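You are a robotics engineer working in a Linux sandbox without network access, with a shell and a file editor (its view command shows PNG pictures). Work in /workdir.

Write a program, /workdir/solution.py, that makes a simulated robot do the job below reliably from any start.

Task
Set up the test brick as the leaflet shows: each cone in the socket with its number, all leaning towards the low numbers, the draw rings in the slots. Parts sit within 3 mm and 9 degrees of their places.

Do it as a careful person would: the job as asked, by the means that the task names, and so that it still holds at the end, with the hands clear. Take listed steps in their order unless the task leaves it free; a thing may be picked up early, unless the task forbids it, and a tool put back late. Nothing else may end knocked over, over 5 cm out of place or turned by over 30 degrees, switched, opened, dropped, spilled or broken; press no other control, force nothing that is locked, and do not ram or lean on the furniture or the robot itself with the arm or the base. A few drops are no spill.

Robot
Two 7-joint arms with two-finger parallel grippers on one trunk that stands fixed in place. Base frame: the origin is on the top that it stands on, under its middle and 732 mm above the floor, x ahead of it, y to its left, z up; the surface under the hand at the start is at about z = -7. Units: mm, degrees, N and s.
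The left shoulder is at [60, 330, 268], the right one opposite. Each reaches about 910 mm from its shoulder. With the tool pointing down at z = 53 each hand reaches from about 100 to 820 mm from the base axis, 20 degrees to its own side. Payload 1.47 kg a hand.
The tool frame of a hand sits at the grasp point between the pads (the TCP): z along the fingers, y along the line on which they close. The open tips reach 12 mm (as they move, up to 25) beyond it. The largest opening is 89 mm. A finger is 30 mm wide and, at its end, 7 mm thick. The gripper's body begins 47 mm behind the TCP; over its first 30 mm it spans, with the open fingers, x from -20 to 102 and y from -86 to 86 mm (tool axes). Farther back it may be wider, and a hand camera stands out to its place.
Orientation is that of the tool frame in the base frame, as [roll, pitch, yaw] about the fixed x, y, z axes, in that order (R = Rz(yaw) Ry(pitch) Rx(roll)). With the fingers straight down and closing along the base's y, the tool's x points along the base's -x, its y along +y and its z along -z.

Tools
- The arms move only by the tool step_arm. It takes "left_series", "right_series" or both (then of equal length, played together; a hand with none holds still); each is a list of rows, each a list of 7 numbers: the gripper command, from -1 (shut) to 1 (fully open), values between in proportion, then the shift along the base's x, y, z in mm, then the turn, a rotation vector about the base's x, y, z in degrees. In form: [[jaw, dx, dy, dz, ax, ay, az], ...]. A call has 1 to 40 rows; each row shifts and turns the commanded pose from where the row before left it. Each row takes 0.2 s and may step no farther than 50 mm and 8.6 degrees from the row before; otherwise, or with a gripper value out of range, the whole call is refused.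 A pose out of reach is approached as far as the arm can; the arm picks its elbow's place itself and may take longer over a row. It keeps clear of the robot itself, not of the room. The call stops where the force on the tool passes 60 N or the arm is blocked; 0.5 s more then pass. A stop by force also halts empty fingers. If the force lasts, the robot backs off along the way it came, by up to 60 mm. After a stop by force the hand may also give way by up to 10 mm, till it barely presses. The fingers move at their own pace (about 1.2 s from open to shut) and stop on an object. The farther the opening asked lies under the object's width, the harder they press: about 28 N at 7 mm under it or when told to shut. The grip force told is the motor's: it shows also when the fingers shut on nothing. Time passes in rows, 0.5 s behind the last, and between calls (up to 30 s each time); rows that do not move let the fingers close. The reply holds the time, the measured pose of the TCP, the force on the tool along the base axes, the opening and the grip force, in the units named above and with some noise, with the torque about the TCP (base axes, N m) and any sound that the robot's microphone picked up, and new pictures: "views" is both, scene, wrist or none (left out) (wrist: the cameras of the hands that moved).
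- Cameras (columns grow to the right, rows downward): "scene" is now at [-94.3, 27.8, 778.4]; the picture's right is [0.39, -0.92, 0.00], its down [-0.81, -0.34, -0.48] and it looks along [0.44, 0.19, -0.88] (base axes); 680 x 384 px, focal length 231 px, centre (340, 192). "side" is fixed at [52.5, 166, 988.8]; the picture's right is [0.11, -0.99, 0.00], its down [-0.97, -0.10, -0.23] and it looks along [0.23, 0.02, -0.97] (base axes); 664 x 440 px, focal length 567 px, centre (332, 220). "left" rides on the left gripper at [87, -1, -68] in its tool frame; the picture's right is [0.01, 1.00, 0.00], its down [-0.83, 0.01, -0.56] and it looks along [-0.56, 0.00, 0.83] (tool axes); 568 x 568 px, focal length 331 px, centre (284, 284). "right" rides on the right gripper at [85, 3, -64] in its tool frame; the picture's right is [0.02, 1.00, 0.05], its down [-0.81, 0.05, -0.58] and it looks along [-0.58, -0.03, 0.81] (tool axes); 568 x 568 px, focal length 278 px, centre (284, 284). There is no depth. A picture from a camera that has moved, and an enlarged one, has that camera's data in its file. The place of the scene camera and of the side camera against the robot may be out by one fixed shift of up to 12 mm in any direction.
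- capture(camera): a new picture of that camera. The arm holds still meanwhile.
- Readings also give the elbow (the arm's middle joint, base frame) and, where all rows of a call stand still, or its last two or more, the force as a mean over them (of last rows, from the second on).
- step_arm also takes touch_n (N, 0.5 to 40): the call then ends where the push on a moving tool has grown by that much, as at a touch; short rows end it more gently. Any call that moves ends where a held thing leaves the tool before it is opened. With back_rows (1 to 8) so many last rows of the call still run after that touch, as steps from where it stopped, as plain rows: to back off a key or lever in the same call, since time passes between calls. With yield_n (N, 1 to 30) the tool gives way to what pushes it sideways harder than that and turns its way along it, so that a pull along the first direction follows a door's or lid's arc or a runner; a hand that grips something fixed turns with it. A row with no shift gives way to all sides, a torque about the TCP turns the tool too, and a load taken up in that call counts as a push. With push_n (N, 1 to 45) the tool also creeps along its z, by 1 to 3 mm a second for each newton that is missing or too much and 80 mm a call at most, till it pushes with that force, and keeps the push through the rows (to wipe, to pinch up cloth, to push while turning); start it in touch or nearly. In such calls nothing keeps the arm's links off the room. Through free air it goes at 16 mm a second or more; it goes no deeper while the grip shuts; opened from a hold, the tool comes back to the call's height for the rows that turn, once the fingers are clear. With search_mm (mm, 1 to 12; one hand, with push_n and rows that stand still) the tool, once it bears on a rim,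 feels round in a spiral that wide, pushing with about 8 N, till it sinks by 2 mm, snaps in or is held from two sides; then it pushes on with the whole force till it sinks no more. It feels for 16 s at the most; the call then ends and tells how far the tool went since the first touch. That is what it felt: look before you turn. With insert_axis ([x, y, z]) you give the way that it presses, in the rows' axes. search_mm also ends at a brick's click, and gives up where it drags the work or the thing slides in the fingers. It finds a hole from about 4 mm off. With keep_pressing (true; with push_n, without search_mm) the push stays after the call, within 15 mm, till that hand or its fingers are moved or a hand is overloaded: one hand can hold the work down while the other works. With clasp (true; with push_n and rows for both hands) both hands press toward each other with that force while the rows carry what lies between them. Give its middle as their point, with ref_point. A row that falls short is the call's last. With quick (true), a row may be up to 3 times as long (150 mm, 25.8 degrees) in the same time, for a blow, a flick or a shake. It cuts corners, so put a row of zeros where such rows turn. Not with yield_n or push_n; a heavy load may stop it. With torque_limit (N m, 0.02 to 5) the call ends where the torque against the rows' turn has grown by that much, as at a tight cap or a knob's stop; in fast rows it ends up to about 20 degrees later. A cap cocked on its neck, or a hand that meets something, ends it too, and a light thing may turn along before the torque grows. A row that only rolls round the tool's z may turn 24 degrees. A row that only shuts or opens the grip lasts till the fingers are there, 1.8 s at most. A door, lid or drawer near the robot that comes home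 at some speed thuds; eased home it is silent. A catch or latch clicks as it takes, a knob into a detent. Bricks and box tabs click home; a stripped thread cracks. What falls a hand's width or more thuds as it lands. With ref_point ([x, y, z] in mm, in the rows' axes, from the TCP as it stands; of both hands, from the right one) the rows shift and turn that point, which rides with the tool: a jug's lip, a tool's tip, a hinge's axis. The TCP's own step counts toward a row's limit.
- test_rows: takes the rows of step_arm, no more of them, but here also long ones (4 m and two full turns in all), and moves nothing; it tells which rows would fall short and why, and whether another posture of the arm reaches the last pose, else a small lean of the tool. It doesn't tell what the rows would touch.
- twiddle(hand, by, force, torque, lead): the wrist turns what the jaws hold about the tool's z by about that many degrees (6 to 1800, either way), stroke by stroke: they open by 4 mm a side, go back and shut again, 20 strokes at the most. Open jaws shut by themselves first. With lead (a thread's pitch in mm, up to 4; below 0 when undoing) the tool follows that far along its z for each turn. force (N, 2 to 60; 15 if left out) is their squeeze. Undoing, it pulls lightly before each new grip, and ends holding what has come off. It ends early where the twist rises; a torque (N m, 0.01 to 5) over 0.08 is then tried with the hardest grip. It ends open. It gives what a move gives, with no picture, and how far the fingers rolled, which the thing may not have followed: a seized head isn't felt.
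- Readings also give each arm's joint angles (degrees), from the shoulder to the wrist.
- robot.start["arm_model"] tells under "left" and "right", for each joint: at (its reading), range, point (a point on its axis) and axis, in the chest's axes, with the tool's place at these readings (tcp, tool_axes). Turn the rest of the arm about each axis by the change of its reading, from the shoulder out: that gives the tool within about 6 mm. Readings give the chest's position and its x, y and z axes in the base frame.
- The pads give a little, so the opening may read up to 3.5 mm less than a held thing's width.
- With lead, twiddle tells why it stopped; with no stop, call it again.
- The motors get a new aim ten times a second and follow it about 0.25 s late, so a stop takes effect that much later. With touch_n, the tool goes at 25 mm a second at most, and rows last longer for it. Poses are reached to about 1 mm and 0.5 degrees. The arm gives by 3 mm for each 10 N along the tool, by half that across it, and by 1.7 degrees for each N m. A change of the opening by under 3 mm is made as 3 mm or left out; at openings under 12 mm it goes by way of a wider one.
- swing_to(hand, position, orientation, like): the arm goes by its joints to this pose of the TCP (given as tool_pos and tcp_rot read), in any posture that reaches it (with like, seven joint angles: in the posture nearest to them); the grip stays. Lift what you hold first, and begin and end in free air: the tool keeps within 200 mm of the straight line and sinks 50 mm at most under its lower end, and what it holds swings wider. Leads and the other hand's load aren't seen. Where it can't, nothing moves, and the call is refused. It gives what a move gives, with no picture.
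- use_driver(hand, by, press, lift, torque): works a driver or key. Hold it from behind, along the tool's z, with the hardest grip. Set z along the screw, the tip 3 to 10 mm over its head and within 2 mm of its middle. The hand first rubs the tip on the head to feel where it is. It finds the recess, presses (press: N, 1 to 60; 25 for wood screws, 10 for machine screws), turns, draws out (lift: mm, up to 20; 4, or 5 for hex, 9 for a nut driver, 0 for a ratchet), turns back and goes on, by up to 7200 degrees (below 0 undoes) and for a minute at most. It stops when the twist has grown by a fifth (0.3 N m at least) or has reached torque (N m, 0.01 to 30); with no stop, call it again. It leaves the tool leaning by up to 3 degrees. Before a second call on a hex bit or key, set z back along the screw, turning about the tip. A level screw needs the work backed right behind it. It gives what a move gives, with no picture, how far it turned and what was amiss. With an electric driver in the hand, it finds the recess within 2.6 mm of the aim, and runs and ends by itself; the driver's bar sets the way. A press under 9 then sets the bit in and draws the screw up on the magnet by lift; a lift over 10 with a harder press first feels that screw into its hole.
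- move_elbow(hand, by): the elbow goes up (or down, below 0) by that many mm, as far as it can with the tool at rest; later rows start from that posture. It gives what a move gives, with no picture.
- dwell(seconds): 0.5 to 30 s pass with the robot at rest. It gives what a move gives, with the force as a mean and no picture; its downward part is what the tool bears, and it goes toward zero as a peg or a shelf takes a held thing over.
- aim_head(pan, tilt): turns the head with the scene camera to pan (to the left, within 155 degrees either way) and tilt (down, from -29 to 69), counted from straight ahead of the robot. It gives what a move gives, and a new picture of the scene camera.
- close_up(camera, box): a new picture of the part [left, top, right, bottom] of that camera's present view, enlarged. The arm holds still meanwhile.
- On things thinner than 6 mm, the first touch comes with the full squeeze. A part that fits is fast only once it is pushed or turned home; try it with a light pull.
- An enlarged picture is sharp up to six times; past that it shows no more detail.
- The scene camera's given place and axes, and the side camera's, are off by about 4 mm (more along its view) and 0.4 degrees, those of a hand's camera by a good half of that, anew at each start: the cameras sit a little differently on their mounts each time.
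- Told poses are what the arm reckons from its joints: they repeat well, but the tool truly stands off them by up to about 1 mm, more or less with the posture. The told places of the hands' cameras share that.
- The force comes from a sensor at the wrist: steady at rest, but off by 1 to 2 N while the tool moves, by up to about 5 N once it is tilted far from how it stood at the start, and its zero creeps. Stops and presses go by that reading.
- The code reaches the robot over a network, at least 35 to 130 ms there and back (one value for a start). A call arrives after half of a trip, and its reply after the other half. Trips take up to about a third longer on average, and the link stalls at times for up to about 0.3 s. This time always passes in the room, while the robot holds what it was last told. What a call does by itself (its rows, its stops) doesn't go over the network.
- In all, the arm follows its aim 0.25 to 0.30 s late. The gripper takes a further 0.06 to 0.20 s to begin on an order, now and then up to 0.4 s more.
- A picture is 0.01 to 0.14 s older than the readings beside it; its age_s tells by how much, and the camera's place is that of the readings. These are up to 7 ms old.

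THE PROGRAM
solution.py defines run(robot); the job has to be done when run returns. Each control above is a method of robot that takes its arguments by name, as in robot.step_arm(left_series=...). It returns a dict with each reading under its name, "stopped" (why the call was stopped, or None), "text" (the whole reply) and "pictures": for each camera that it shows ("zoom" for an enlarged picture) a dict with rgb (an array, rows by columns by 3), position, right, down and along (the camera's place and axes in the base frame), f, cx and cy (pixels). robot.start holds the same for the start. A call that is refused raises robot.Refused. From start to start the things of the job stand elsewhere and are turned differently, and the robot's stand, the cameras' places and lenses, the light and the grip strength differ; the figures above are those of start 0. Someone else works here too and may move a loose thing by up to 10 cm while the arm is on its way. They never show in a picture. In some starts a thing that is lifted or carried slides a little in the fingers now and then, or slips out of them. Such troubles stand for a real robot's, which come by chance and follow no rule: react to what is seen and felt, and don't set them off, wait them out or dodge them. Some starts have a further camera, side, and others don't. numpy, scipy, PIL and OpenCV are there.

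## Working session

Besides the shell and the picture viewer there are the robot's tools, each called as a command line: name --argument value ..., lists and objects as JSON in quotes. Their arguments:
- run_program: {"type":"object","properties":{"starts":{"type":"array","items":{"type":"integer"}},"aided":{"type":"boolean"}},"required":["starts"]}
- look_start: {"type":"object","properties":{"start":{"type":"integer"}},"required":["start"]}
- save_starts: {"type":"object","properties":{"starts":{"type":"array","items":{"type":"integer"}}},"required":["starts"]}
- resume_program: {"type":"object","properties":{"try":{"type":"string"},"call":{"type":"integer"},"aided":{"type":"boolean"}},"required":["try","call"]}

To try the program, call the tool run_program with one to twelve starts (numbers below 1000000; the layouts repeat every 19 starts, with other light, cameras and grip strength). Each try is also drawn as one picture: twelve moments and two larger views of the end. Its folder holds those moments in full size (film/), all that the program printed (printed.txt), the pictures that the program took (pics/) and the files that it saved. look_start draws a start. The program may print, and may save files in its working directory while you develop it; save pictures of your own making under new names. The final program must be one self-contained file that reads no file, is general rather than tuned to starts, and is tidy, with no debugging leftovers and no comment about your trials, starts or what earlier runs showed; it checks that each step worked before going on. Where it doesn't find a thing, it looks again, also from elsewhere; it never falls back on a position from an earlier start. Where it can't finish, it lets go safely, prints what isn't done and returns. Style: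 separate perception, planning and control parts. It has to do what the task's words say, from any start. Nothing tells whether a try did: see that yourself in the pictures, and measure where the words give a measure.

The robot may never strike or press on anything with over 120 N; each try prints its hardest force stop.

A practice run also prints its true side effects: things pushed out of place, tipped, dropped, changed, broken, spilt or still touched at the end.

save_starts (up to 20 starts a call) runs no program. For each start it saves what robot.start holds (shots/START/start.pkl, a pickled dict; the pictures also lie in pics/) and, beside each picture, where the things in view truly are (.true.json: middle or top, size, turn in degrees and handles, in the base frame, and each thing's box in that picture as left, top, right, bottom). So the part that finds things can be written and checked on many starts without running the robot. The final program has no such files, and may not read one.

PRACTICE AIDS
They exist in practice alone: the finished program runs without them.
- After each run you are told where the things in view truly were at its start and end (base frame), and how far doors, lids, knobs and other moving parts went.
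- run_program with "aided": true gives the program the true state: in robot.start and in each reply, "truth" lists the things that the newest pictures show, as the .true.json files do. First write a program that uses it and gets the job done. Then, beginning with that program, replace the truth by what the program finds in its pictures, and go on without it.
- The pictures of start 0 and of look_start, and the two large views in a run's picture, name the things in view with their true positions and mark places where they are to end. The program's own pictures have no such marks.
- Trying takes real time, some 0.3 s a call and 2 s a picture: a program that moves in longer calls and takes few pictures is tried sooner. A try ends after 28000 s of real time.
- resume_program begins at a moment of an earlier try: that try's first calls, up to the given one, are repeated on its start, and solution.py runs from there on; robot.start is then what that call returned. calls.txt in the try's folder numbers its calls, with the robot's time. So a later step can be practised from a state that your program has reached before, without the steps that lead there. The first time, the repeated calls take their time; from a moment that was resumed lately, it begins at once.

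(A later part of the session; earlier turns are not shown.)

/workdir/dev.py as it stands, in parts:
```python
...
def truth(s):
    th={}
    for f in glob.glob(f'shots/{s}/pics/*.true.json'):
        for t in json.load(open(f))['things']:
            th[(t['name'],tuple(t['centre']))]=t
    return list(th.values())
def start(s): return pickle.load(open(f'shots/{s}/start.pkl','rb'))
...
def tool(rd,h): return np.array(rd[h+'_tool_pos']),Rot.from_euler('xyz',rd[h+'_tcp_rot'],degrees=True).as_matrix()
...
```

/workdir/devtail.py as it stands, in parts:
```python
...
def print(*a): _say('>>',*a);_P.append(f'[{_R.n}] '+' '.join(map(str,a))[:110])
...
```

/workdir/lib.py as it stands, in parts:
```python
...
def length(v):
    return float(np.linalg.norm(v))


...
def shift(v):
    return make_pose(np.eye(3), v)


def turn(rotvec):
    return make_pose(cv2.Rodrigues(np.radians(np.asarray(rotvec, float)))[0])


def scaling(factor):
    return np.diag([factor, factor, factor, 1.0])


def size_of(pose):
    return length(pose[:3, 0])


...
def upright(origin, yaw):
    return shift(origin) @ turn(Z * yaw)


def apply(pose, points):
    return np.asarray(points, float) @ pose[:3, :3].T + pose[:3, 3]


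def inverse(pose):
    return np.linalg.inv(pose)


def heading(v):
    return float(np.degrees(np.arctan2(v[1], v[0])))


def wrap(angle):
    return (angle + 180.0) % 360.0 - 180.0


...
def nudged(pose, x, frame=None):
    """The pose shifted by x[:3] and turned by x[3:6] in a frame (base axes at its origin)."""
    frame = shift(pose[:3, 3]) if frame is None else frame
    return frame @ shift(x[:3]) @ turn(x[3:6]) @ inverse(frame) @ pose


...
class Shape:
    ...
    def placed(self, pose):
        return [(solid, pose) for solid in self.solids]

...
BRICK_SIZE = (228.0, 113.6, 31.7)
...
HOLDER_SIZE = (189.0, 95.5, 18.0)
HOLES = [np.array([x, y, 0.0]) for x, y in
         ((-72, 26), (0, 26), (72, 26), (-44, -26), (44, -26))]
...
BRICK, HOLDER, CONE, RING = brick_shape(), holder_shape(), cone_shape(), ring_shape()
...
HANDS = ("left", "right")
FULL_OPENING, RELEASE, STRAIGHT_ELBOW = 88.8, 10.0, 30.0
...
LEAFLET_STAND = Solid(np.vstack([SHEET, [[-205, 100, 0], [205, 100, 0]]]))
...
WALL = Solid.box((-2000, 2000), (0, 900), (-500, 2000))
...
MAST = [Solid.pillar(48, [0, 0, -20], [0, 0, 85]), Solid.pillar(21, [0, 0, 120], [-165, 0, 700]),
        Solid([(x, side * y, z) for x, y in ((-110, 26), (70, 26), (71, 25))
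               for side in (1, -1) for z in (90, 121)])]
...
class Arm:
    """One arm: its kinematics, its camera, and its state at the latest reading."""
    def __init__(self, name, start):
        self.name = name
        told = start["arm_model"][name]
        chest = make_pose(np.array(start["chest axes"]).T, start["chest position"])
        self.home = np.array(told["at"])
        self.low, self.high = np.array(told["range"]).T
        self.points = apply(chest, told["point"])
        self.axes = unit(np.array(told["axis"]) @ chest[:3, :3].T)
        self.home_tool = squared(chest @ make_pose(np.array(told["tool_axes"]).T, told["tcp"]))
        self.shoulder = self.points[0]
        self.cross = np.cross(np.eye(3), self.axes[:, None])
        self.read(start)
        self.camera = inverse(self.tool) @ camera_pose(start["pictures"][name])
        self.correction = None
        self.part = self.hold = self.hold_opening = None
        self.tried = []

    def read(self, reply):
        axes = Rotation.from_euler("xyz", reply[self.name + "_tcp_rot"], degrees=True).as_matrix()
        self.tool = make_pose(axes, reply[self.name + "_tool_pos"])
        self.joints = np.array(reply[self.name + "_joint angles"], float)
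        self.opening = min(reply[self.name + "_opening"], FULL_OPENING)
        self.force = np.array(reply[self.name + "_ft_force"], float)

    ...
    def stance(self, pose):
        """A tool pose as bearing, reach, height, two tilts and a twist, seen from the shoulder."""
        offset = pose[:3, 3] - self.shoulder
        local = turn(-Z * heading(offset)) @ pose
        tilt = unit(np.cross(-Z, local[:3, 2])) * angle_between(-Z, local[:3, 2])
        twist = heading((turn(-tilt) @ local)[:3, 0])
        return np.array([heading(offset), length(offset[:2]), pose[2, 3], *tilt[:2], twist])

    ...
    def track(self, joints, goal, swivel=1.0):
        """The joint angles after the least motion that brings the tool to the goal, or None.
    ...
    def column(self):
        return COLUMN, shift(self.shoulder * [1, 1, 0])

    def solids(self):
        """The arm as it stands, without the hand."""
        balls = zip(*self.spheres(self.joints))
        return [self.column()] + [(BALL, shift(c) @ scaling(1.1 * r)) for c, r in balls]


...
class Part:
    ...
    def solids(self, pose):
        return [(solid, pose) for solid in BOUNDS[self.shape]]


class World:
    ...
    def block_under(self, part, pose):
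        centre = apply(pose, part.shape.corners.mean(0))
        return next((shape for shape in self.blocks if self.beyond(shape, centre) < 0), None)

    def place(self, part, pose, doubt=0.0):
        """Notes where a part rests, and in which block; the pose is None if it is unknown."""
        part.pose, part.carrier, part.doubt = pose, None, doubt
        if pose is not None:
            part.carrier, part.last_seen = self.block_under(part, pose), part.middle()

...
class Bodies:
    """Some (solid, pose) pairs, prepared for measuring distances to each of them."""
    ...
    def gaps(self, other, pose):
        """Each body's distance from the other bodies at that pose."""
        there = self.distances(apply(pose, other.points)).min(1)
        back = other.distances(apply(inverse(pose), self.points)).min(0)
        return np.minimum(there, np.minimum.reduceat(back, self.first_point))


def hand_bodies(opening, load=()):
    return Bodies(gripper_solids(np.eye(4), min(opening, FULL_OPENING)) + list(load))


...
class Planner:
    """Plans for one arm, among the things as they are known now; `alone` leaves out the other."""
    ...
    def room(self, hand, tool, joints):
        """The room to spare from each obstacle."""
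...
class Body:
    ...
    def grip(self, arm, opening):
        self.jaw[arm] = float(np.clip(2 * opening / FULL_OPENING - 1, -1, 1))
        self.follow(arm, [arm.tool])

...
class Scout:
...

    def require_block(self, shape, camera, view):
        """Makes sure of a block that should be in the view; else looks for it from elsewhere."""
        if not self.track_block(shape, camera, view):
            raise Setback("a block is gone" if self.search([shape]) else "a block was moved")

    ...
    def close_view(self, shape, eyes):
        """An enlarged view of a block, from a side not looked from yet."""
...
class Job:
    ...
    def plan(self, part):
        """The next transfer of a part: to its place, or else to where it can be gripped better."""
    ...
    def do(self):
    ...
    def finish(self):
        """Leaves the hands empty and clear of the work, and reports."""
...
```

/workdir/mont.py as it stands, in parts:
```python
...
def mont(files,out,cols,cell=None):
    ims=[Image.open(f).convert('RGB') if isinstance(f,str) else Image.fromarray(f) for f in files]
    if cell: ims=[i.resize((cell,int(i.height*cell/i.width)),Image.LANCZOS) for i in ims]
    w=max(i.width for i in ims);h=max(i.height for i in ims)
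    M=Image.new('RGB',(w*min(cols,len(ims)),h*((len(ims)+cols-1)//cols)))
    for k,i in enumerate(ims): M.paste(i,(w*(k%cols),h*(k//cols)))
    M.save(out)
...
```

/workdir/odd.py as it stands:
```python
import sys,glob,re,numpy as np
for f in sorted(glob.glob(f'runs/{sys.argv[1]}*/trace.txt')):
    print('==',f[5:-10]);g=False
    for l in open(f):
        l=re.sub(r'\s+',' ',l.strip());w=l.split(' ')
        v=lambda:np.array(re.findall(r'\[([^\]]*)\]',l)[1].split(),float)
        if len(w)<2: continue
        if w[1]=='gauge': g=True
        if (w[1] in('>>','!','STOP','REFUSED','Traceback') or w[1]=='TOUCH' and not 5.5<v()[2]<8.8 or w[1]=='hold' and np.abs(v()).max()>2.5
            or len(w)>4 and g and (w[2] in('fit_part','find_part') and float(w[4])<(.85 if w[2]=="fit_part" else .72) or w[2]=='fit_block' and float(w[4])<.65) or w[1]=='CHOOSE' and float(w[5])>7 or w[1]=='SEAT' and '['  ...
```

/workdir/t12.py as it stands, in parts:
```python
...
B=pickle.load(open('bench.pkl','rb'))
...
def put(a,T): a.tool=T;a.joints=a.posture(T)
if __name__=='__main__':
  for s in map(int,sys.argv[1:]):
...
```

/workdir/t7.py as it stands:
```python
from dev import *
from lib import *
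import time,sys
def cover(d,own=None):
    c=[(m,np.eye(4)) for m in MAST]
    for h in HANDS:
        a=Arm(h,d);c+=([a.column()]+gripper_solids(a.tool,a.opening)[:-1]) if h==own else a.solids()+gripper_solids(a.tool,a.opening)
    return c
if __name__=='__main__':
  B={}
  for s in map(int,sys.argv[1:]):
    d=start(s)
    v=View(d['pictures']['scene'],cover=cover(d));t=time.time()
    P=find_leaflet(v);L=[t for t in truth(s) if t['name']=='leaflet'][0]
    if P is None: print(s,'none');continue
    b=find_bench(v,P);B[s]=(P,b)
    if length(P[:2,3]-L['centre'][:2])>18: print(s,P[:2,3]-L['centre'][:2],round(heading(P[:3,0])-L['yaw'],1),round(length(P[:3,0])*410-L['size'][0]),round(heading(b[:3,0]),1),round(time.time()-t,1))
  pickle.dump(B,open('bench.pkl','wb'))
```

run_program --starts '[51,115,116,118,129,150]' --aided true

```text
start 51: the program ran to its end; ended at 339 s after 269 calls; force stops 0; side effects: none; picture: runs/022_start51/film.png
truly, at the start (base frame, mm): firing cone middle [248.0, 46.0, 44.0], turned -97.0 degrees; firing cone middle [392.0, 60.0, 44.0], turned -60.0 degrees; firing cone middle [280.0, -6.0, 44.0], turned -144.0 degrees; firing cone middle [367.0, 6.0, 44.0], turned 152.0 degrees; firing cone middle [321.0, 54.0, 44.0], turned 26.0 degrees; draw ring middle [913.0, -162.0, 26.0], turned 74.0 degrees; draw ring middle [541.0, 66.0, 26.0], turned -160.0 degrees; draw ring middle [812.0, -157.0, 26.0], turned -118.0 degrees; cone holder middle [323.0, 28.0, 7.0], turned 6.0 degrees; leaflet middle [685.0, 204.0, 136.0], turned -15.0 degrees; test brick middle [611.0, -128.0, 14.0], turned 37.0 degrees
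truly, at the end (base frame, mm): firing cone middle [527.0, -160.0, 58.0], turned 38.0 degrees; firing cone middle [561.0, -134.0, 58.0], turned 37.0 degrees; firing cone middle [594.0, -109.0, 58.0], turned 37.0 degrees; firing cone middle [628.0, -83.0, 58.0], turned 37.0 degrees; firing cone middle [661.0, -57.0, 58.0], turned 38.0 degrees; draw ring middle [576.0, -197.0, 49.0], turned -142.0 degrees; draw ring middle [687.0, -112.0, 49.0], turned -142.0 degrees; draw ring middle [632.0, -155.0, 49.0], turned -142.0 degrees
[269] All cones and rings sit in the brick.
cpu 44

start 115: the program ran to its end; ended at 331 s after 260 calls; force stops 0; side effects: none; picture: runs/022_start115/film.png
truly, at the start (base frame, mm): firing cone middle [233.0, -84.0, 42.0], turned -94.0 degrees; firing cone middle [215.0, -18.0, 42.0], turned -135.0 degrees; firing cone middle [198.0, -138.0, 42.0], turned -66.0 degrees; firing cone middle [251.0, -149.0, 42.0], turned -141.0 degrees; firing cone middle [176.0, -55.0, 42.0], turned -166.0 degrees; draw ring middle [318.0, -262.0, 25.0], turned 178.0 degrees; draw ring middle [602.0, -474.0, 25.0], turned 73.0 degrees; draw ring middle [444.0, -346.0, 25.0], turned 44.0 degrees; test brick middle [470.0, -156.0, 14.0], turned -47.0 degrees; leaflet middle [635.0, -24.0, 136.0], turned -41.0 degrees; cone holder middle [211.0, -90.0, 7.0], turned -74.0 degrees
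truly, at the end (base frame, mm): firing cone middle [436.0, -79.0, 55.0], turned -47.0 degrees; firing cone middle [464.0, -109.0, 55.0], turned -47.0 degrees; firing cone middle [490.0, -138.0, 55.0], turned -47.0 degrees; firing cone middle [517.0, -167.0, 55.0], turned -47.0 degrees; firing cone middle [544.0, -196.0, 55.0], turned -47.0 degrees; draw ring middle [495.0, -226.0, 46.0], turned 133.0 degrees; draw ring middle [451.0, -178.0, 46.0], turned 133.0 degrees; draw ring middle [405.0, -128.0, 46.0], turned 134.0 degrees
[260] All cones and rings sit in the brick.
cpu 42

start 116: the program ran to its end; ended at 338 s after 275 calls; force stops 0; side effects: none; picture: runs/022_start116/film.png
truly, at the start (base frame, mm): firing cone middle [547.0, 252.0, 44.0], turned 53.0 degrees; firing cone middle [674.0, 319.0, 44.0], turned -97.0 degrees; firing cone middle [623.0, 354.0, 44.0], turned 173.0 degrees; firing cone middle [545.0, 310.0, 44.0], turned -38.0 degrees; firing cone middle [608.0, 291.0, 44.0], turned 48.0 degrees; draw ring middle [83.0, 150.0, 27.0], turned -90.0 degrees; draw ring middle [203.0, 28.0, 27.0], turned 73.0 degrees; draw ring middle [459.0, 85.0, 27.0], turned -91.0 degrees; leaflet middle [555.0, -22.0, 128.0], turned -142.0 degrees; test brick middle [347.0, 128.0, 15.0], turned -90.0 degrees; cone holder middle [597.0, 310.0, 7.0], turned -152.0 degrees
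truly, at the end (base frame, mm): firing cone middle [375.0, 213.0, 58.0], turned -89.0 degrees; firing cone middle [375.0, 171.0, 58.0], turned -90.0 degrees; firing cone middle [375.0, 128.0, 58.0], turned -90.0 degrees; firing cone middle [376.0, 87.0, 58.0], turned -90.0 degrees; firing cone middle [375.0, 44.0, 58.0], turned -89.0 degrees; draw ring middle [316.0, 197.0, 49.0], turned -90.0 degrees; draw ring middle [316.0, 127.0, 49.0], turned 90.0 degrees; draw ring middle [316.0, 56.0, 49.0], turned 90.0 degrees
[255] ring 1 has shifted in the fingers, or its place was moved
[275] All cones and rings sit in the brick.
cpu 46

start 118: the program ran to its end; ended at 343 s after 278 calls; force stops 0; side effects: none; picture: runs/022_start118/film.png
truly, at the start (base frame, mm): firing cone middle [111.0, -94.0, 43.0], turned -123.0 degrees; firing cone middle [225.0, -42.0, 43.0], turned -44.0 degrees; firing cone middle [199.0, -91.0, 43.0], turned -21.0 degrees; firing cone middle [87.0, -44.0, 43.0], turned -142.0 degrees; firing cone middle [155.0, -43.0, 43.0], turned -36.0 degrees; draw ring middle [597.0, -500.0, 26.0], turned 153.0 degrees; draw ring middle [242.0, -289.0, 26.0], turned -66.0 degrees; draw ring middle [541.0, -318.0, 26.0], turned -74.0 degrees; leaflet middle [566.0, -12.0, 142.0], turned -40.0 degrees; test brick middle [379.0, -228.0, 15.0], turned -40.0 degrees
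truly, at the end (base frame, mm): firing cone middle [332.0, -156.0, 56.0], turned -40.0 degrees; firing cone middle [363.0, -181.0, 56.0], turned -40.0 degrees; firing cone middle [393.0, -207.0, 56.0], turned -40.0 degrees; firing cone middle [424.0, -233.0, 56.0], turned -40.0 degrees; firing cone middle [455.0, -260.0, 56.0], turned -42.0 degrees; draw ring middle [358.0, -252.0, 47.0], turned 140.0 degrees; draw ring middle [307.0, -209.0, 47.0], turned -40.0 degrees; draw ring middle [409.0, -295.0, 47.0], turned -40.0 degrees
[278] All cones and rings sit in the brick.
cpu 42

start 129: the program ran to its end; ended at 326 s after 263 calls; force stops 0; side effects: none; picture: runs/022_start129/film.png
truly, at the start (base frame, mm): firing cone middle [118.0, -5.0, 37.0], turned -99.0 degrees; firing cone middle [203.0, -92.0, 37.0], turned -110.0 degrees; firing cone middle [181.0, -30.0, 37.0], turned -138.0 degrees; firing cone middle [123.0, -62.0, 37.0], turned 85.0 degrees; firing cone middle [246.0, -54.0, 37.0], turned -134.0 degrees; draw ring middle [307.0, -306.0, 20.0], turned 77.0 degrees; draw ring middle [466.0, -85.0, 20.0], turned -38.0 degrees; draw ring middle [688.0, -264.0, 20.0], turned -176.0 degrees; leaflet middle [637.0, 12.0, 116.0], turned -23.0 degrees; test brick middle [414.0, -185.0, 8.0], turned -36.0 degrees; cone holder middle [175.0, -52.0, 1.0], turned -21.0 degrees
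truly, at the end (base frame, mm): firing cone middle [361.0, -115.0, 50.0], turned -36.0 degrees; firing cone middle [394.0, -139.0, 50.0], turned -36.0 degrees; firing cone middle [428.0, -163.0, 50.0], turned -36.0 degrees; firing cone middle [461.0, -187.0, 50.0], turned -36.0 degrees; firing cone middle [493.0, -211.0, 50.0], turned -36.0 degrees; draw ring middle [451.0, -251.0, 41.0], turned 144.0 degrees; draw ring middle [340.0, -171.0, 41.0], turned -36.0 degrees; draw ring middle [395.0, -211.0, 41.0], turned 144.0 degrees
[263] All cones and rings sit in the brick.
cpu 39

start 150: the program ran to its end; ended at 318 s after 258 calls; force stops 0; side effects: none; picture: runs/022_start150/film.png
truly, at the start (base frame, mm): firing cone middle [72.0, -105.0, 45.0], turned -12.0 degrees; firing cone middle [116.0, -143.0, 45.0], turned 82.0 degrees; firing cone middle [203.0, -48.0, 45.0], turned 80.0 degrees; firing cone middle [136.0, -76.0, 45.0], turned -5.0 degrees; firing cone middle [194.0, -109.0, 45.0], turned -113.0 degrees; draw ring middle [589.0, -305.0, 28.0], turned 55.0 degrees; draw ring middle [536.0, -225.0, 28.0], turned 159.0 degrees; draw ring middle [611.0, -164.0, 28.0], turned -149.0 degrees; leaflet middle [575.0, 148.0, 131.0], turned -30.0 degrees; test brick middle [429.0, -46.0, 16.0], turned -15.0 degrees
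truly, at the end (base frame, mm): firing cone middle [355.0, 2.0, 59.0], turned -16.0 degrees; firing cone middle [396.0, -9.0, 59.0], turned -16.0 degrees; firing cone middle [436.0, -20.0, 59.0], turned -16.0 degrees; firing cone middle [476.0, -30.0, 59.0], turned -15.0 degrees; firing cone middle [517.0, -42.0, 59.0], turned -15.0 degrees; draw ring middle [490.0, -96.0, 50.0], turned -15.0 degrees; draw ring middle [355.0, -59.0, 50.0], turned 165.0 degrees; draw ring middle [423.0, -77.0, 50.0], turned 165.0 degrees
[258] All cones and rings sit in the brick.
cpu 35
```

View /workdir/runs/022_start129/film.png

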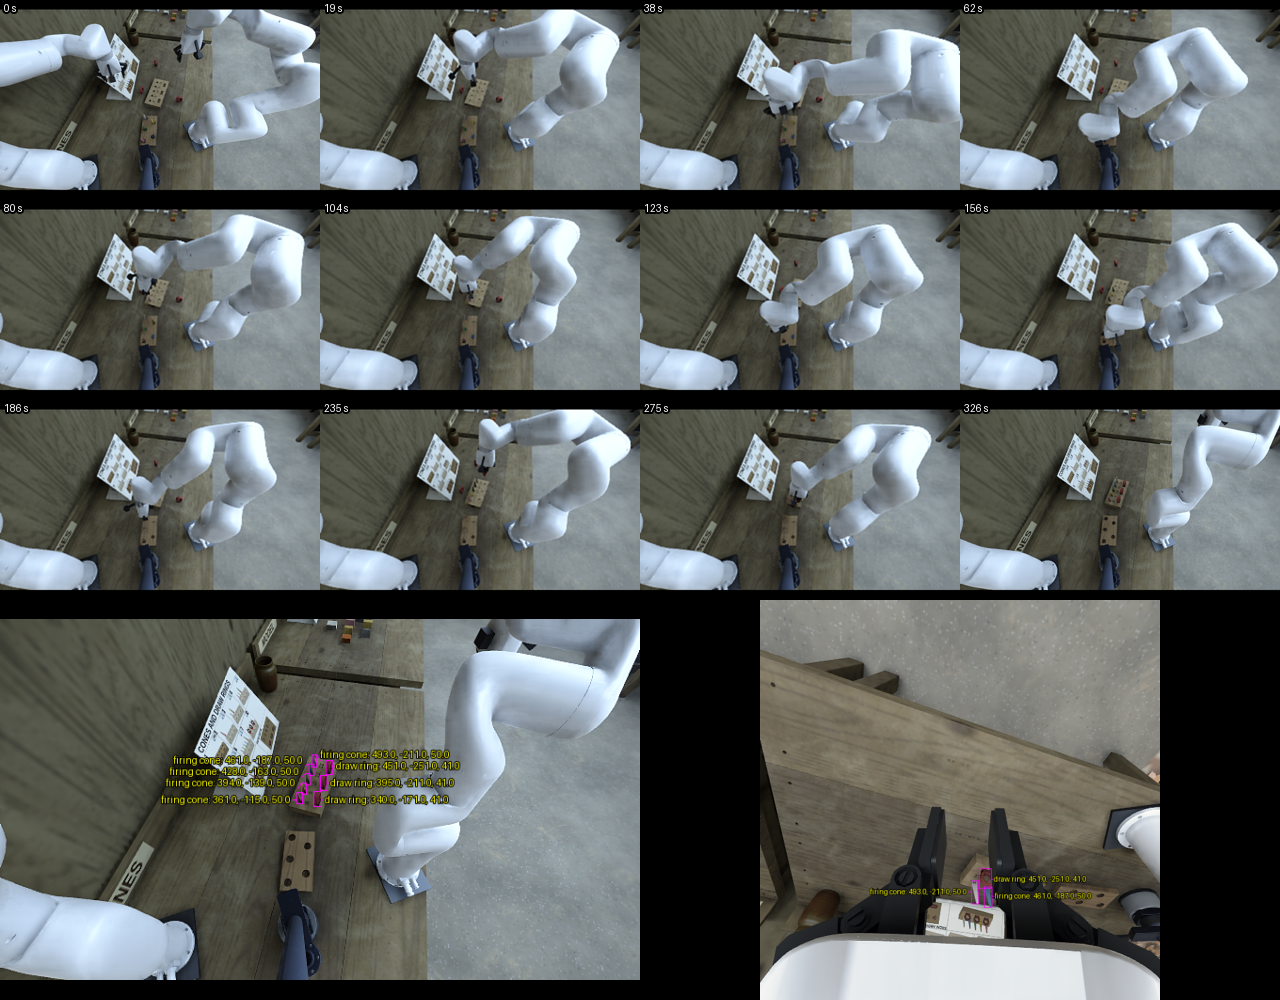

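```bash
cd /workdir && export OMP_NUM_THREADS=1; python odd.py 022 | cut -c1-170; python - <<'E'
from t12 import *
np.set_printoptions(precision=0,suppress=True,linewidth=220)
# layouts in the bench frame, anchored at the true leaflet
for L in range(19):
    th={}
    for s in range(L,98,19):
        if s in B:
            for t in truth(s): th.setdefault((t['name'],round(t['centre'][0]/30),round(t['centre'][1]/30)),t)
    T=list(th.values());yaws=[heading(B[s][1][:3,0]) for s in range(L,98,19) if s in B]
    lf=[t for t in T if t['name']=='leaflet'][0];F=upright([*lf['centre'][:2],0],np.median(yaws));I=inverse(F)
    f=lambda t:'(%d,%d,%d)'%(*apply(I,t['centre'])[:2],wrap(t['yaw']-np.median(yaws)))
    g=lambda n:[t for t in T if t['name']==n]
    print(L,'robot(%d,%d,%d)'%(*I[:2,3],-np.median(yaws)),'lf',f(lf),'br',f(g('test brick')[0]),'ho',f(g('cone holder')[0]),'r',*[f(t) for t in g('draw ring')[:3]],*[t['name']+f(t) for t in T if t['name'] not in('leaflet','test brick','cone holder','draw ring','firing cone')])
E
```

```text
== 022_start115
[24] track_block fit_block holder 0.37 [200.8 -93.2 6. ] yaw -74.1 tilt 0.0 ERR [-10.2 -3.2 -1. ] -0.1 t0
[258] recognise fit_part cone 0.80 [ 516.4 -166.4 53.4] yaw -47.1 tilt 0.5 ERR [-0.6 0.6 -1.6] -0.1 t0
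[258] recognise fit_part cone 0.79 [ 543.7 -195.6 53.4] yaw -46.8 tilt 0.0 ERR [-0.3 0.4 -1.6] 0.2 t0
[260] >> All cones and rings sit in the brick.
== 022_start116
[27] track_block fit_block holder 0.20 [568.4 317.2 9.1] yaw -151.3 tilt 0.0 ERR [-28.6 7.2 2.1] 0.7 t0
[37] spot_part find_part ring 0.66 [435. 94.8 27.7] yaw 86.7 tilt 0.0 ERR [-24. 9.8 0.7] -2.3 t0
[59] hold [-1.1 1.9 1.1 -3.1 -0.9 0.5] 11.20
[139] hold [-0.4 2.4 0.2 -3.2 0.1 0.2] 11.20
[176] CHOOSE ring 3 left 9.92 2.68 15.20 [-30.5 464. 47. -31.4 -17.6 -60.7] [-47.9 381.9 68.4 24.2 26.7 137.8]
[255] see_hold fit_part ring 0.64 [315.9 124.7 177.7] yaw -90.9 tilt 1.7 ERR [ 0.9 1.7 20.7] -0.9 t1
[255] hold [-4.4 0.6 19.7 0.2 0. 0.7] 15.20
[255] >> ring 1 has shifted in the fingers, or its place was moved
[273] recognise fit_part cone 0.81 [375.8 43.5 59.1] yaw -86.4 tilt 1.0 ERR [ 0.8 -0.5 1.1] 2.6 t0
[273] recognise fit_part ring 0.79 [316.6 55.6 49.3] yaw -89.8 tilt 0.8 ERR [ 0.6 -0.4 0.3] 0.2 t0
[275] >> All cones and rings sit in the brick.
== 022_start118
[33] spot_part find_part ring 0.46 [ 235.9 -281.7 26.3] yaw -62.0 tilt 0.0 ERR [-6.1 7.3 0.3] 4.0 t0
[34] spot_part find_part ring 0.50 [ 236.2 -281.4 26.3] yaw -61.3 tilt 0.0 ERR [-5.8 7.6 0.3] 4.7 t0
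[35] spot_part find_part ring 0.49 [ 236.2 -281.6 26.3] yaw -61.5 tilt 0.0 ERR [-5.8 7.4 0.3] 4.5 t0
[171] see_hold fit_part cone 0.80 [ 454.2 -258. 185.2] yaw -40.1 tilt 1.3 ERR [0.2 1. 0.2] -0.1 t0
[171] hold [ 0.4 -0.8 -1.6 -0. 3.8 -1.7] 10.70
[276] recognise fit_part ring 0.84 [ 357.9 -251.4 46.7] yaw -40.0 tilt 0.6 ERR [-0.1 0.6 -0.3] -0.0 t0
[276] recognise fit_part ring 0.77 [ 306.7 -207.9 47.1] yaw -40.1 tilt 1.1 ERR [-0.3 1.1 0.1] -0.1 t0
[278] >> All cones and rings sit in the brick.
== 022_start129
[131] hold [ 0.1 -2.3 0.4 3.8 -0.3 0. ] 11.30
[246] hold [ 0. 0.8 3.3 -0. -1.3 0.5] 14.80
[252] TOUCH True [ 0.2 0.1 15.2 0.2 0. 0.2] [-0.5 0. 0. ]
[253] STOP stopped in row 3 (right hand): it sank and bears again, or is held from two sides; the commanded pose is now the measured one
[253] TOUCH True [-0.7 -0.1 -7.5 0.4 0.2 0.1] [-0.1 -0.1 0.3] stopped in row 3 (right hand): it sank and bears again, or is held from two sides; the commanded pose is now
[261] recognise fit_part ring 0.83 [ 394.4 -210.6 39.8] yaw -35.4 tilt 0.5 ERR [-0.6 0.4 -1.2] 0.6 t0
[261] recognise fit_part ring 0.77 [ 339.6 -170.1 40.1] yaw -35.2 tilt 2.0 ERR [-0.4 0.9 -0.9] 0.8 t0
[263] >> All cones and rings sit in the brick.
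== 022_start150
[256] recognise fit_part ring 0.77 [353.9 -58.3 48.7] yaw 165.1 tilt 1.0 ERR [-1.1 0.7 -1.3] 0.1 t0
[258] >> All cones and rings sit in the brick.
== 022_start51
[109] hold [ 0.5 -2.7 -0. 2.8 0.1 -0.4] 11.30
[205] track_block fit_block holder 0.56 [323.5 28.9 6.6] yaw 5.5 tilt 0.0 ERR [ 0.5 0.9 -0.4] -0.5 t0
[237] CHOOSE ring 1 right 14.60 9.48 44.40 [ 11.6 859.6 39.1 -26.3 -49.5 -28. ] [ 13.3 536.4 61.2 51.2 22.7 114. ]
[254] hold [-1. 0.2 1.6 -0.7 3.5 -0.2] 43.90
[269] >> All cones and rings sit in the brick.
0 robot(226,-531,100) lf (0,0,8) br (31,-307,0) ho (-224,-271,-22) r (-91,-172,95) (194,-342,-162) (130,-190,27) brush jar(526,-2,-125)
1 robot(-558,-302,30) lf (0,0,-10) br (-74,-197,-16) ho (-331,-272,-43) r (-151,-366,-151) (200,-404,103) (0,-375,74)
2 robot(418,-364,141) lf (0,0,0) br (68,-247,51) ho (-239,-233,-10) r (260,-429,51) (243,-259,-145) (7,-143,50)
3 robot(533,-389,137) lf (0,0,6) br (153,-262,13) ho (-155,-192,10) r (277,-135,-82) (370,-340,-107) (202,-476,-114)
4 robot(-470,-314,34) lf (0,0,-5) br (-29,-284,-5) ho (-303,-279,35) r (304,-382,-172) (-107,-412,-31) (154,-265,-39)
5 robot(214,-611,85) lf (0,0,3) br (3,-332,-20) ho (-313,-340,-1) r (80,-236,-14) (336,-417,-82) (114,-463,108) brush jar(519,16,-90)
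6 robot(-444,-420,32) lf (0,0,-1) br (0,-333,-15) ho (-299,-233,9) r (104,-145,-122) (63,-210,140) (-57,-432,112)
7 robot(344,-567,86) lf (0,0,5) br (131,-240,-12) ho (-134,-235,-2) r (120,-409,-82) (371,-9,108) (375,-91,123) brush jar(564,75,-71)
8 robot(-176,-604,82) lf (0,0,8) br (25,-346,47) ho (-253,-390,2) r (140,-189,-22) (238,-262,-168) (286,-224,23)
9 robot(321,-380,133) lf (0,0,5) br (88,-294,31) ho (-197,-303,-11) r (212,-433,-84) (54,-175,10) (83,-403,-145)
10 robot(-136,-577,88) lf (0,0,-6) br (149,-312,-11) ho (-171,-373,-2) r (95,-410,161) (273,-212,-13) (247,-78,-20) brush jar(642,35,-89)
11 robot(244,-646,90) lf (0,0,2) br (70,-329,-3) ho (-188,-302,21) r (136,-453,64) (161,-180,140) (85,-211,-78) brush jar(574,-49,-41)
12 robot(-426,-410,38) lf (0,0,-2) br (-12,-367,-42) ho (-288,-234,-10) r (143,-436,98) (49,-184,122) (250,-295,148)
13 robot(-640,-317,9) lf (0,0,-5) br (-16,-339,46) ho (-326,-235,15) r (287,-321,83) (-118,-160,-150) (186,-334,-108)
14 robot(251,-388,131) lf (0,0,4) br (-16,-258,-30) ho (-339,-362,2) r (110,-443,-159) (269,-257,142) (-42,-415,100)
15 robot(-544,-330,30) lf (0,0,7) br (-93,-282,-5) ho (-367,-287,9) r (-125,-440,107) (-98,-169,-7) (182,-212,-145)
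16 robot(315,-404,139) lf (0,0,6) br (19,-330,6) ho (-244,-202,-1) r (168,-412,-1) (131,-184,-173) (200,-300,136)
17 robot(-517,-290,14) lf (0,0,-15) br (-91,-224,0) ho (-349,-349,36) r (129,-434,69) (58,-370,173) (114,-292,-134)
18 robot(296,-452,124) lf (0,0,-9) br (-19,-265,-12) ho (-258,-381,-9) r (391,-282,-153) (206,-297,-77) (69,-451,10)
```

```bash
cd /workdir && export OMP_NUM_THREADS=1; cat > sim.py <<'E'
"""sim.py seeds: planning on synthetic layouts, with perfect perception"""
from t12 import *
import lib,types
np.set_printoptions(precision=0,suppress=True,linewidth=220)
def gapof(a,b): return Bodies(a).gaps(Bodies(b),np.eye(4)).min()
def layout(seed):
    rng=np.random.default_rng(seed);s=int(rng.choice([k for k in B if k<57]));d=start(s);arms=[Arm(h,d) for h in HANDS];U=rng.uniform
    lf,bench=B[s];bench=nudged(bench,[*rng.normal(size=2)*20,0,0,0,U(-6,6)]);lf=bench@turn(Z*U(-12,10))@scaling(size_of(lf))
    sc,tb=U(.94,1.04),U(-10,1);fixed=[a.column() for a in arms]+[(m,np.eye(4)) for m in MAST]+[(LEAFLET_STAND,lf)]
    def draw(sh,x,y,yaw,z,others,gap_,reach):
        for _ in range(2000):
            P=bench@upright([U(*x),U(*y),0],yaw());P[2,3]=tb+z*sc;P=P@scaling(sc);r=[length((P[:3,3]-a.shoulder)[:2]) for a in arms]
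            if reach[0]<min(r)<reach[1] and length(P[:2,3])>reach[2] and gapof(fixed,sh.placed(P))>25 and (not others or gapof(others,sh.placed(P))>gap_): return P
        raise KeyError
    br=draw(BRICK,(-100,155),(-370,-195),lambda:U(-50,50),BRICK_SIZE[2],[],0,(230,620,230))
    ho=draw(HOLDER,(-370,-130),(-395,-190),lambda:U(-45,45),HOLDER_SIZE[2],BRICK.placed(br),25,(230,620,165))
    oth=BRICK.placed(br)+HOLDER.placed(ho);rings=[]
    for k in range(3): rings.append(draw(RING,(-150,390),(-480,-10),lambda:U(0,360),0,oth,28,(160,860,118)));oth=oth+RING.placed(rings[-1])
    cones=[ho@upright(HOLES[k]-10*Z,U(0,360)) for k in rng.permutation(5)]
    return s,d,lf,bench,sc,tb,br,ho,cones+rings
class Robot:
    class Refused(Exception): pass
    def __init__(s,d): s.start=d;s.A={h:Arm(h,d) for h in HANDS};s.width=10;s.n=0;s.rows=0;s.check=None
    def reply(s,stopped=None):
        s.n+=1;r={'stopped':stopped}
        for h,a in s.A.items(): r.update({h+'_tool_pos':a.tool[:3,3],h+'_tcp_rot':Rotation.from_matrix(a.tool[:3,:3]).as_euler('xyz',degrees=True),h+'_joint angles':a.joints,h+'_opening':a.opening,h+'_ft_force':[0,0,0]})
        return r
    def test_rows(s,**k): s.n+=1;return {}
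    def step_arm(s,touch_n=None,**k):
        (key,rows),=k.items();a=s.A[key[:-7]]
        for r in rows:
            T=nudged(a.tool,r[1:]);j=a.track(a.joints,T);s.rows+=1
            if j is None: return s.reply('blocked')
            a.tool,a.joints=T,j;a.opening=s.width-1 if r[0]==-1 else (r[0]+1)/2*FULL_OPENING
        if touch_n==6: a.tool=shift(7*Z)@a.tool;return s.reply('touch')
        s.check and s.check(a);return s.reply()
    def swing_to(s,hand,like,**k): s.A[hand].joints=np.array(like);return s.reply()
def play(seed,verbose=False):
    s,d,lf,bench,sc,tb,br,ho,poses=layout(seed);R=Robot(d);log=[];ch=[]
    lib.print=lambda *a:(log.append(str(a[0])[:44]),verbose and print(R.n,*a));lib.calibrate=lambda *a:np.zeros(3)
    Job.get_bearings=lambda j:(lf,bench);j=Job(R);w=j.world;S=j.scout;play.job=j
    def dummy(cam,*a): arm=j.body.arms[HANDS.index(cam)];return types.SimpleNamespace(eye=(arm.tool@arm.camera)[:3,3],shows=lambda p:False)
    j.body.look=j.body.zoom=S.look=dummy
    for n in ('require_block','track_block','align','recognise','examine','spot_part'): setattr(S,n,lambda *a:True)
    j.handler.see_hold=lambda *a:None
    def survey():
        w.table,w.scale,w.blocks=tb,sc,{BRICK:br,HOLDER:ho}
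        for sh,n in ((BRICK,3),(HOLDER,2)):
            eyes=[]
            for _ in range(n): eyes.append(S.close_view(sh,eyes).eye)
        for p,P in zip(w.parts,poses): w.place(p,P)
    j.survey=survey;plan=j.plan
    def plan2(p,*a,**k):
        t=plan(p,*a,**k);R.width=t.grip.width;ch.append(f"{t.arm.name[0]}{t.cost:.0f}"+('R' if t.grip.width>30 else '')+('' if w.block_under(p,t.goal) is BRICK else 's'))
        if verbose: print(R.n,p.name,ch[-1],t.arm.stance(t.grip.tool),t.arm.stance(t.goal@inverse(p.pose)@t.grip.tool))
        return t
    j.plan=plan2;worst=[99,0]
    def check(a):
        o=R.A[HANDS[a.name=='left']];r=Planner(w,a,o).room(hand_bodies(a.opening),a.tool,a.joints);r=np.append(r[:7],r[-1])+[3,3,3,3,3,23,20,25]
        if r.min()<worst[0]: worst[:]=round(r.min()),int(r.argmin()),R.n
    R.check=check;t0=time.time()
    try: j.do()
    except Setback as e: log.append('ABORT '+str(e))
    j.finish();log=collections.Counter(log[:-1] if not j.pending else log)
    return f"{seed} L{s%19} {'FAIL' if j.pending else 'ok'} {' '.join(ch)} n{R.n} rows{R.rows} worst{worst} {time.time()-t0:.0f}s {dict(log) or ''}"
if __name__=='__main__':
    v='-v' in sys.argv
    for x in sys.argv[1:]:
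        if x=='-v': continue
        for seed in (range(*map(int,x.split(':'))) if ':' in x else [int(x)]):
            try: print(play(seed,v),flush=True)
            except KeyError: print(seed,'no layout',flush=True)
E
(timeout 560 python sim.py 0:80:2 > a.txt 2>&1 & timeout 560 python sim.py 1:80:2 > b.txt 2>&1; wait); sort -n a.txt b.txt | cut -c1-250
```

```text
0 L9 ok l3 l3 l3 l3 l3 l4 l3 l4 n161 rows789 worst[28, 6, 108] 11s 
1 L7 ok l3 l4 l3 l3 l4 l7R l5 l4 n178 rows928 worst[38, 7, 137] 11s 
2 L8 ok r2 r3 r3 r2 r3 r4 r3 r3 n155 rows776 worst[53, 7, 36] 9s 
3 L7 ok l3 l4 l3 l4 l3 r7 l4 l3 n172 rows959 worst[-25, 7, 110] 12s 
4 L2 ok l2 l3 l3 l2 l2 l3 l3 l3 n145 rows722 worst[4, 5, 1] 11s 
5 L18 ok l3 l4 l4 l3 l3 l7R l6 l5 n147 rows766 worst[20, 4, 106] 11s 
6 L5 ok l3 l4 l3 l3 l3 l3 l3 l3 n167 rows920 worst[36, 4, 115] 10s 
7 L15 ok r3 r4 r3 r4 r3 r7 r3 r2 n158 rows848 worst[43, 5, 1] 9s 
8 L2 ok l2 l4 l3 l3 l3 r8 l4 l4 n156 rows879 worst[-5, 3, 107] 11s 
9 L4 ok r3 r3 r3 r3 r3 r9R r3 r2 n168 rows789 worst[19, 5, 1] 9s 
10 L5 ok l4 l4 l4 l4 l3 l3 l3 l4 n164 rows861 worst[29, 6, 115] 10s 
11 L7 ok l3 l3 l3 l3 l3 l6 l5 l4 n157 rows866 worst[32, 4, 120] 12s 
12 L15 FAIL r3 r3 r3 r3 r3 r3 r3 n133 rows770 worst[35, 4, 19] 12s {'there is no way to take ring 3': 2, 'Not done: ring 3.': 1}
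13 L12 ok r4 r3 r4 r3 r3 r4 r3 r3 n153 rows773 worst[33, 4, 21] 11s 
14 L8 ok r3 r3 r4 r4 r3 r9R r5 r4 n164 rows771 worst[20, 4, 35] 10s 
15 L15 ok r3 r4 r3 r3 r4 r3 r3 r3 n151 rows720 worst[39, 5, 1] 9s 
16 L11 ok l3 l4 l4 l3 l3 r6 l3 l3 n174 rows910 worst[38, 7, 112] 11s 
17 L3 ok l2 l2 l3 l3 l3 l3 l3 l3 n144 rows721 worst[57, 7, 90] 10s 
18 L12 ok r4 r3 r3 r3 r3 r3 r3 r3 n157 rows830 worst[24, 4, 20] 9s 
19 L13 ok r2 r2 r2 r3 r2 r9R r6 r2 n145 rows845 worst[54, 5, 1] 10s 
20 L11 ok l3 l3 l3 l3 l3 l3 l3 l3 n159 rows751 worst[28, 4, 145] 11s 
21 L16 ok l2 l2 l2 l3 l3 l4 l3 l3 n146 rows717 worst[44, 6, 78] 10s 
22 L5 ok l4 l4 l4 l4 l4 r7 l4 l5 n190 rows952 worst[19, 7, 141] 12s 
23 L2 ok l2 l3 l2 l2 l3 l4 l3 l3 n145 rows752 worst[27, 5, 1] 10s 
24 L2 ok l2 l3 l3 l2 l2 l6 l3 l3 n145 rows755 worst[29, 6, 94] 9s 
25 L9 ok l3 l3 l3 l3 l3 l6 l4 l3 n156 rows828 worst[1, 3, 112] 12s 
26 L10 ok r2 r4 r3 r3 r3 r4 r4 r3 n149 rows816 worst[37, 7, 10] 12s 
27 L0 ok l4 l3 l3 l4 l4 r9 l3 l3 n183 rows945 worst[16, 2, 125] 11s 
28 L18 ok l3 l3 l3 l3 l3 l6R l4 l3 n159 rows827 worst[25, 6, 106] 11s 
29 L15 ok r3 r4 r3 r4 r4 r9 r5 r3 n151 rows818 worst[23, 6, 99] 10s 
30 L5 ok l3 l4 l3 l3 l3 r9 l3 l4 n157 rows930 worst[31, 6, 102] 12s 
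31 L11 ok l3 l4 l3 l3 l4 r8 l3 l3 n164 rows921 worst[24, 6, 106] 12s 
32 L11 ok l2 l3 l3 l3 l3 l3 l3 l3 n154 rows835 worst[51, 7, 135] 11s 
33 L11 ok l3 l4 l4 l3 l4 l5 l4 l4 n167 rows881 worst[9, 4, 112] 13s 
34 L3 ok l3 l3 l3 l3 l3 r7 l6 l3 n156 rows858 worst[36, 5, 94] 12s 
35 L5 ok l4 l4 l4 l4 l3 l3 l3 l3 n172 rows802 worst[34, 6, 138] 12s 
36 L2 FAIL l3 l3 l3 l3 l3 l3 l3 n147 rows813 worst[41, 0, 7] 14s {'there is no way to take ring 2': 2, 'Not done: ring 2.': 1}
37 L8 ok r2 r3 r3 r3 r3 r4 r4 r4 n149 rows775 worst[31, 6, 116] 11s 
38 L13 ok r2 r3 r3 r3 r2 r8R r7 r3 n147 rows815 worst[33, 5, 1] 10s 
39 L17 ok r3 r3 r5 r3 r4 r16R r2 r2 n157 rows815 worst[7, 5, 1] 10s 
40 L12 ok r3 r5 r3 r4 r3 r4 r3 r3 n150 rows803 worst[27, 4, 66] 10s 
41 L18 ok l3 l4 l3 l4 l3 l5 l4 l4 n152 rows775 worst[32, 6, 64] 11s 
42 L4 ok r3 r3 r3 r3 r3 r6 r3 r3 n166 rows845 worst[15, 4, 97] 10s 
43 L9 ok l3 l3 l3 l3 l3 l5 l5 l3 n150 rows768 worst[31, 2, 97] 12s 
44 L18 ok l2 l4 l4 l3 l3 r10 l4 l3 n175 rows881 worst[28, 5, 131] 14s 
45 L13 ok r2 r2 r3 r3 r3 l7 r5 r3 n150 rows809 worst[15, 5, 93] 10s 
46 L9 ok l3 l4 l3 l3 l3 l4 l3 l3 n153 rows816 worst[34, 6, 120] 11s 
47 L5 ok l3 l3 l3 l4 l4 l3 l3 l3 n156 rows815 worst[34, 4, 106] 11s 
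48 L7 ok l3 l4 l4 l4 l3 l8R r8 l4 l4 n180 rows865 worst[29, 6, 115] 14s {'the left arm has no clear way': 1}
49 L2 ok l3 l3 l3 l3 l3 l5 l4 l3 n149 rows816 worst[20, 4, 97] 11s 
50 L5 ok l3 l4 l4 l4 l3 r7 l3 l4 n168 rows934 worst[33, 4, 152] 11s 
51 L2 ok l3 l3 l3 l3 l3 l5 l4 l4 n148 rows766 worst[28, 6, 132] 14s 
52 L17 ok r3 r4 r3 r3 r3 r2 r3 r3 n145 rows763 worst[8, 5, 1] 10s 
53 L4 ok r4 l7 r4 r3 r3 r3 r3 r3 n165 rows874 worst[-48, 7, 27] 16s 
54 L17 FAIL r2 r3 r3 r2 r3 r3 r3 n135 rows702 worst[6, 5, 1] 13s {'there is no way to take ring 1': 2, 'Not done: ring 1.': 1}
55 L16 ok l2 l3 l3 l3 l3 l4 l3 l3 n161 rows769 worst[21, 4, 124] 10s 
56 L1 ok r2 r4 r4 r3 r3 r3 r3 r13Rs r3 n172 rows921 worst[19, 4, 50] 12s 
57 L3 ok l2 l3 l3 l3 l3 r11 l3 l3 n167 rows926 worst[29, 6, 104] 10s 
58 L9 ok l2 l4 l3 l3 l3 r8 l4 l4 n159 rows851 worst[23, 4, 141] 11s 
59 L6 ok r2 r3 r3 r3 r3 r6 r3 r3 n154 rows812 worst[51, 7, 82] 11s 
60 L9 ok l3 l3 l3 l3 l4 r8 l6R l4 l5 n167 rows919 worst[31, 0, 9] 17s {'the right arm has no clear way': 1}
61 L4 ok r3 r4 r3 r3 r3 r4 r3 r3 n157 rows827 worst[21, 5, 1] 10s 
62 L6 ok r2 r3 r3 r4 r3 r3 r3 r3 n149 rows751 worst[16, 4, 66] 10s 
63 L6 ok r3 r4 r3 r3 r3 r2 r3 r3 n146 rows733 worst[38, 6, 113] 11s 
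64 L9 ok l3 l3 l3 l3 l3 l3 l4 l3 n147 rows760 worst[23, 4, 130] 12s 
65 L9 FAIL l3 l3 l3 l3 l3 l4 l4 n140 rows732 worst[26, 6, 98] 14s {'there is no way to take ring 1': 2, 'Not done: ring 1.': 1}
66 L15 ok r4 r4 r3 r3 r4 r9R r3 r3 n154 rows792 worst[10, 5, 1] 12s 
67 L5 ok l2 l3 l4 l3 l3 l5 l3 l3 n167 rows798 worst[24, 6, 109] 10s 
68 L8 ok r2 r3 r3 r3 r3 r3 r3 r3 n152 rows790 worst[44, 6, 78] 11s 
69 L2 ok l3 l3 l3 l3 l3 r11 l3 l4 n158 rows866 worst[12, 7, 103] 12s 
70 L17 ok l8s r3 r3 r3 r4 r4 r3 r3 r3 n157 rows885 worst[15, 5, 1] 14s {'the left arm has no clear way': 1}
71 L16 ok l3 l2 l3 l3 l3 r8 l3 l3 n159 rows837 worst[22, 6, 95] 12s 
72 L16 ok l2 l3 l3 l3 l3 l4 l3 l3 n152 rows781 worst[29, 4, 132] 11s 
73 L7 ok l4 l4 l4 l4 l3 r8 l4 l4 n177 rows898 worst[11, 0, 169] 12s 
74 L11 ok l3 l3 l3 l3 l3 r7 l3 l4 n161 rows873 worst[32, 6, 104] 14s 
75 L18 ok l3 l3 l3 l2 l3 l4 l3 l3 n163 rows860 worst[39, 4, 145] 11s 
76 L12 ok r3 r3 r3 r3 r3 r8R r3 r3 n159 rows803 worst[26, 4, 70] 12s 
77 L3 ok l2 l3 l3 l2 l2 l3 l3 l3 n149 rows723 worst[36, 5, 2] 11s 
78 L3 ok l3 l3 l2 l2 l3 l4 l3 l3 n150 rows787 worst[21, 4, 96] 12s 
79 L5 ok l3 l3 l3 l3 l3 r6 l3 l4 n173 rows910 worst[25, 4, 154] 13s 
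```

```bash
cd /workdir && export OMP_NUM_THREADS=1; cat > simplot.py <<'E'
from sim import *
ims=[]
for x in sys.argv[1:]:
    seed,k=map(int,x.split(':'));s,d,lf,bench,sc,tb,br,ho,poses=layout(seed);arms=[Arm(h,d) for h in HANDS];w=World(lf,bench,arms);I=inverse(bench@shift([0,-280,0]));im=np.full((300,400,3),255,np.uint8)
    px=lambda P:np.int32(apply(I,P)[:,:2]*[.34,-.34]+[200,150])
    def dr(S,col):
        for so,T in S: cv2.polylines(im,[cv2.convexHull(px(apply(T,so.corners)))],True,col)
    dr([a.column() for a in arms]+[(m,np.eye(4)) for m in MAST],(0,0,255));dr([(LEAFLET_STAND,lf),(WALL,w.wall)]+BRICK.placed(br)+HOLDER.placed(ho),(0,0,0))
    for i,(p,P) in enumerate(zip(w.parts,poses)): dr(p.solids(P),(255,0,0) if i==k else (0,140,0))
    cv2.putText(im,x+str([int(length((poses[k][:3,3]-a.shoulder)[:2])) for a in arms]),(3,12),0,.5,(0,0,255));im[0]=im[:,0]=128;ims.append(im)
mont(ims,'v/a.png',4,400)
E
(timeout 570 python sim.py 80:180:2 > a.txt 2>&1 & timeout 570 python sim.py 81:180:2 > b.txt 2>&1; wait); sort -n a.txt b.txt | grep -E "FAIL|\{|worst\[-|Error"| cut -c1-250; cat a.txt b.txt | wc -l
```

```text
84 L17 FAIL r3 r3 r3 r3 r3 r4 r2 n135 rows698 worst[34, 5, 1] 15s {'there is no way to take ring 2': 2, 'Not done: ring 2.': 1}
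88 L9 FAIL l2 l3 l3 l4 l3 r12R r9 r9 r9 r11 r12 r12 r12 r13 l4 r14 r14R r15 r15 r15R r15 r16R r13R r18R r19R r22R r24R n366 rows2490 worst[8, 3, 271] 82s {'the right arm has no clear way': 46, 'Not done: ring 3.': 1}
114 L9 FAIL l3 l4 l3 l3 l3 l6R l5 n134 rows733 worst[25, 4, 95] 16s {'there is no way to take ring 2': 2, 'Not done: ring 2.': 1}
122 L10 ok r2 r2 r3 r3 l8 r8R r9R r5 r4 n170 rows936 worst[26, 6, 111] 15s {'the right arm has no clear way': 1}
131 L7 ok l3 l4 l3 l4 l3 r19R l7 l6 l4 n190 rows1081 worst[21, 6, 111] 20s {'the right arm has no clear way': 1, 'ring 1 cannot be set down as it is held': 1}
138 L17 ok r7 l7 r4 r3 r3 r3 r3 r3 r3 n162 rows912 worst[16, 5, 18] 18s {'the right arm has no clear way': 1}
144 L17 FAIL r4 r4 r3 r3 r4 r8R r3 n135 rows787 worst[10, 5, 1] 16s {'there is no way to take ring 3': 2, 'Not done: ring 3.': 1}
149 L17 FAIL r2 r3 r3 r3 r3 r3 r4 n133 rows697 worst[5, 5, 1] 17s {'there is no way to take ring 1': 2, 'Not done: ring 1.': 1}
153 L1 FAIL r2 r3 r3 r3 r3 r2 r2 n134 rows686 worst[47, 7, 1] 15s {'there is no way to take ring 2': 2, 'Not done: ring 2.': 1}
81
```

```bash
cd /workdir && export OMP_NUM_THREADS=1; python simplot.py 12:7 36:6 54:5 65:5 84:6 88:7 114:6 144:7 149:5 153:6 131:5 48:5
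```

```text
(no output)
```

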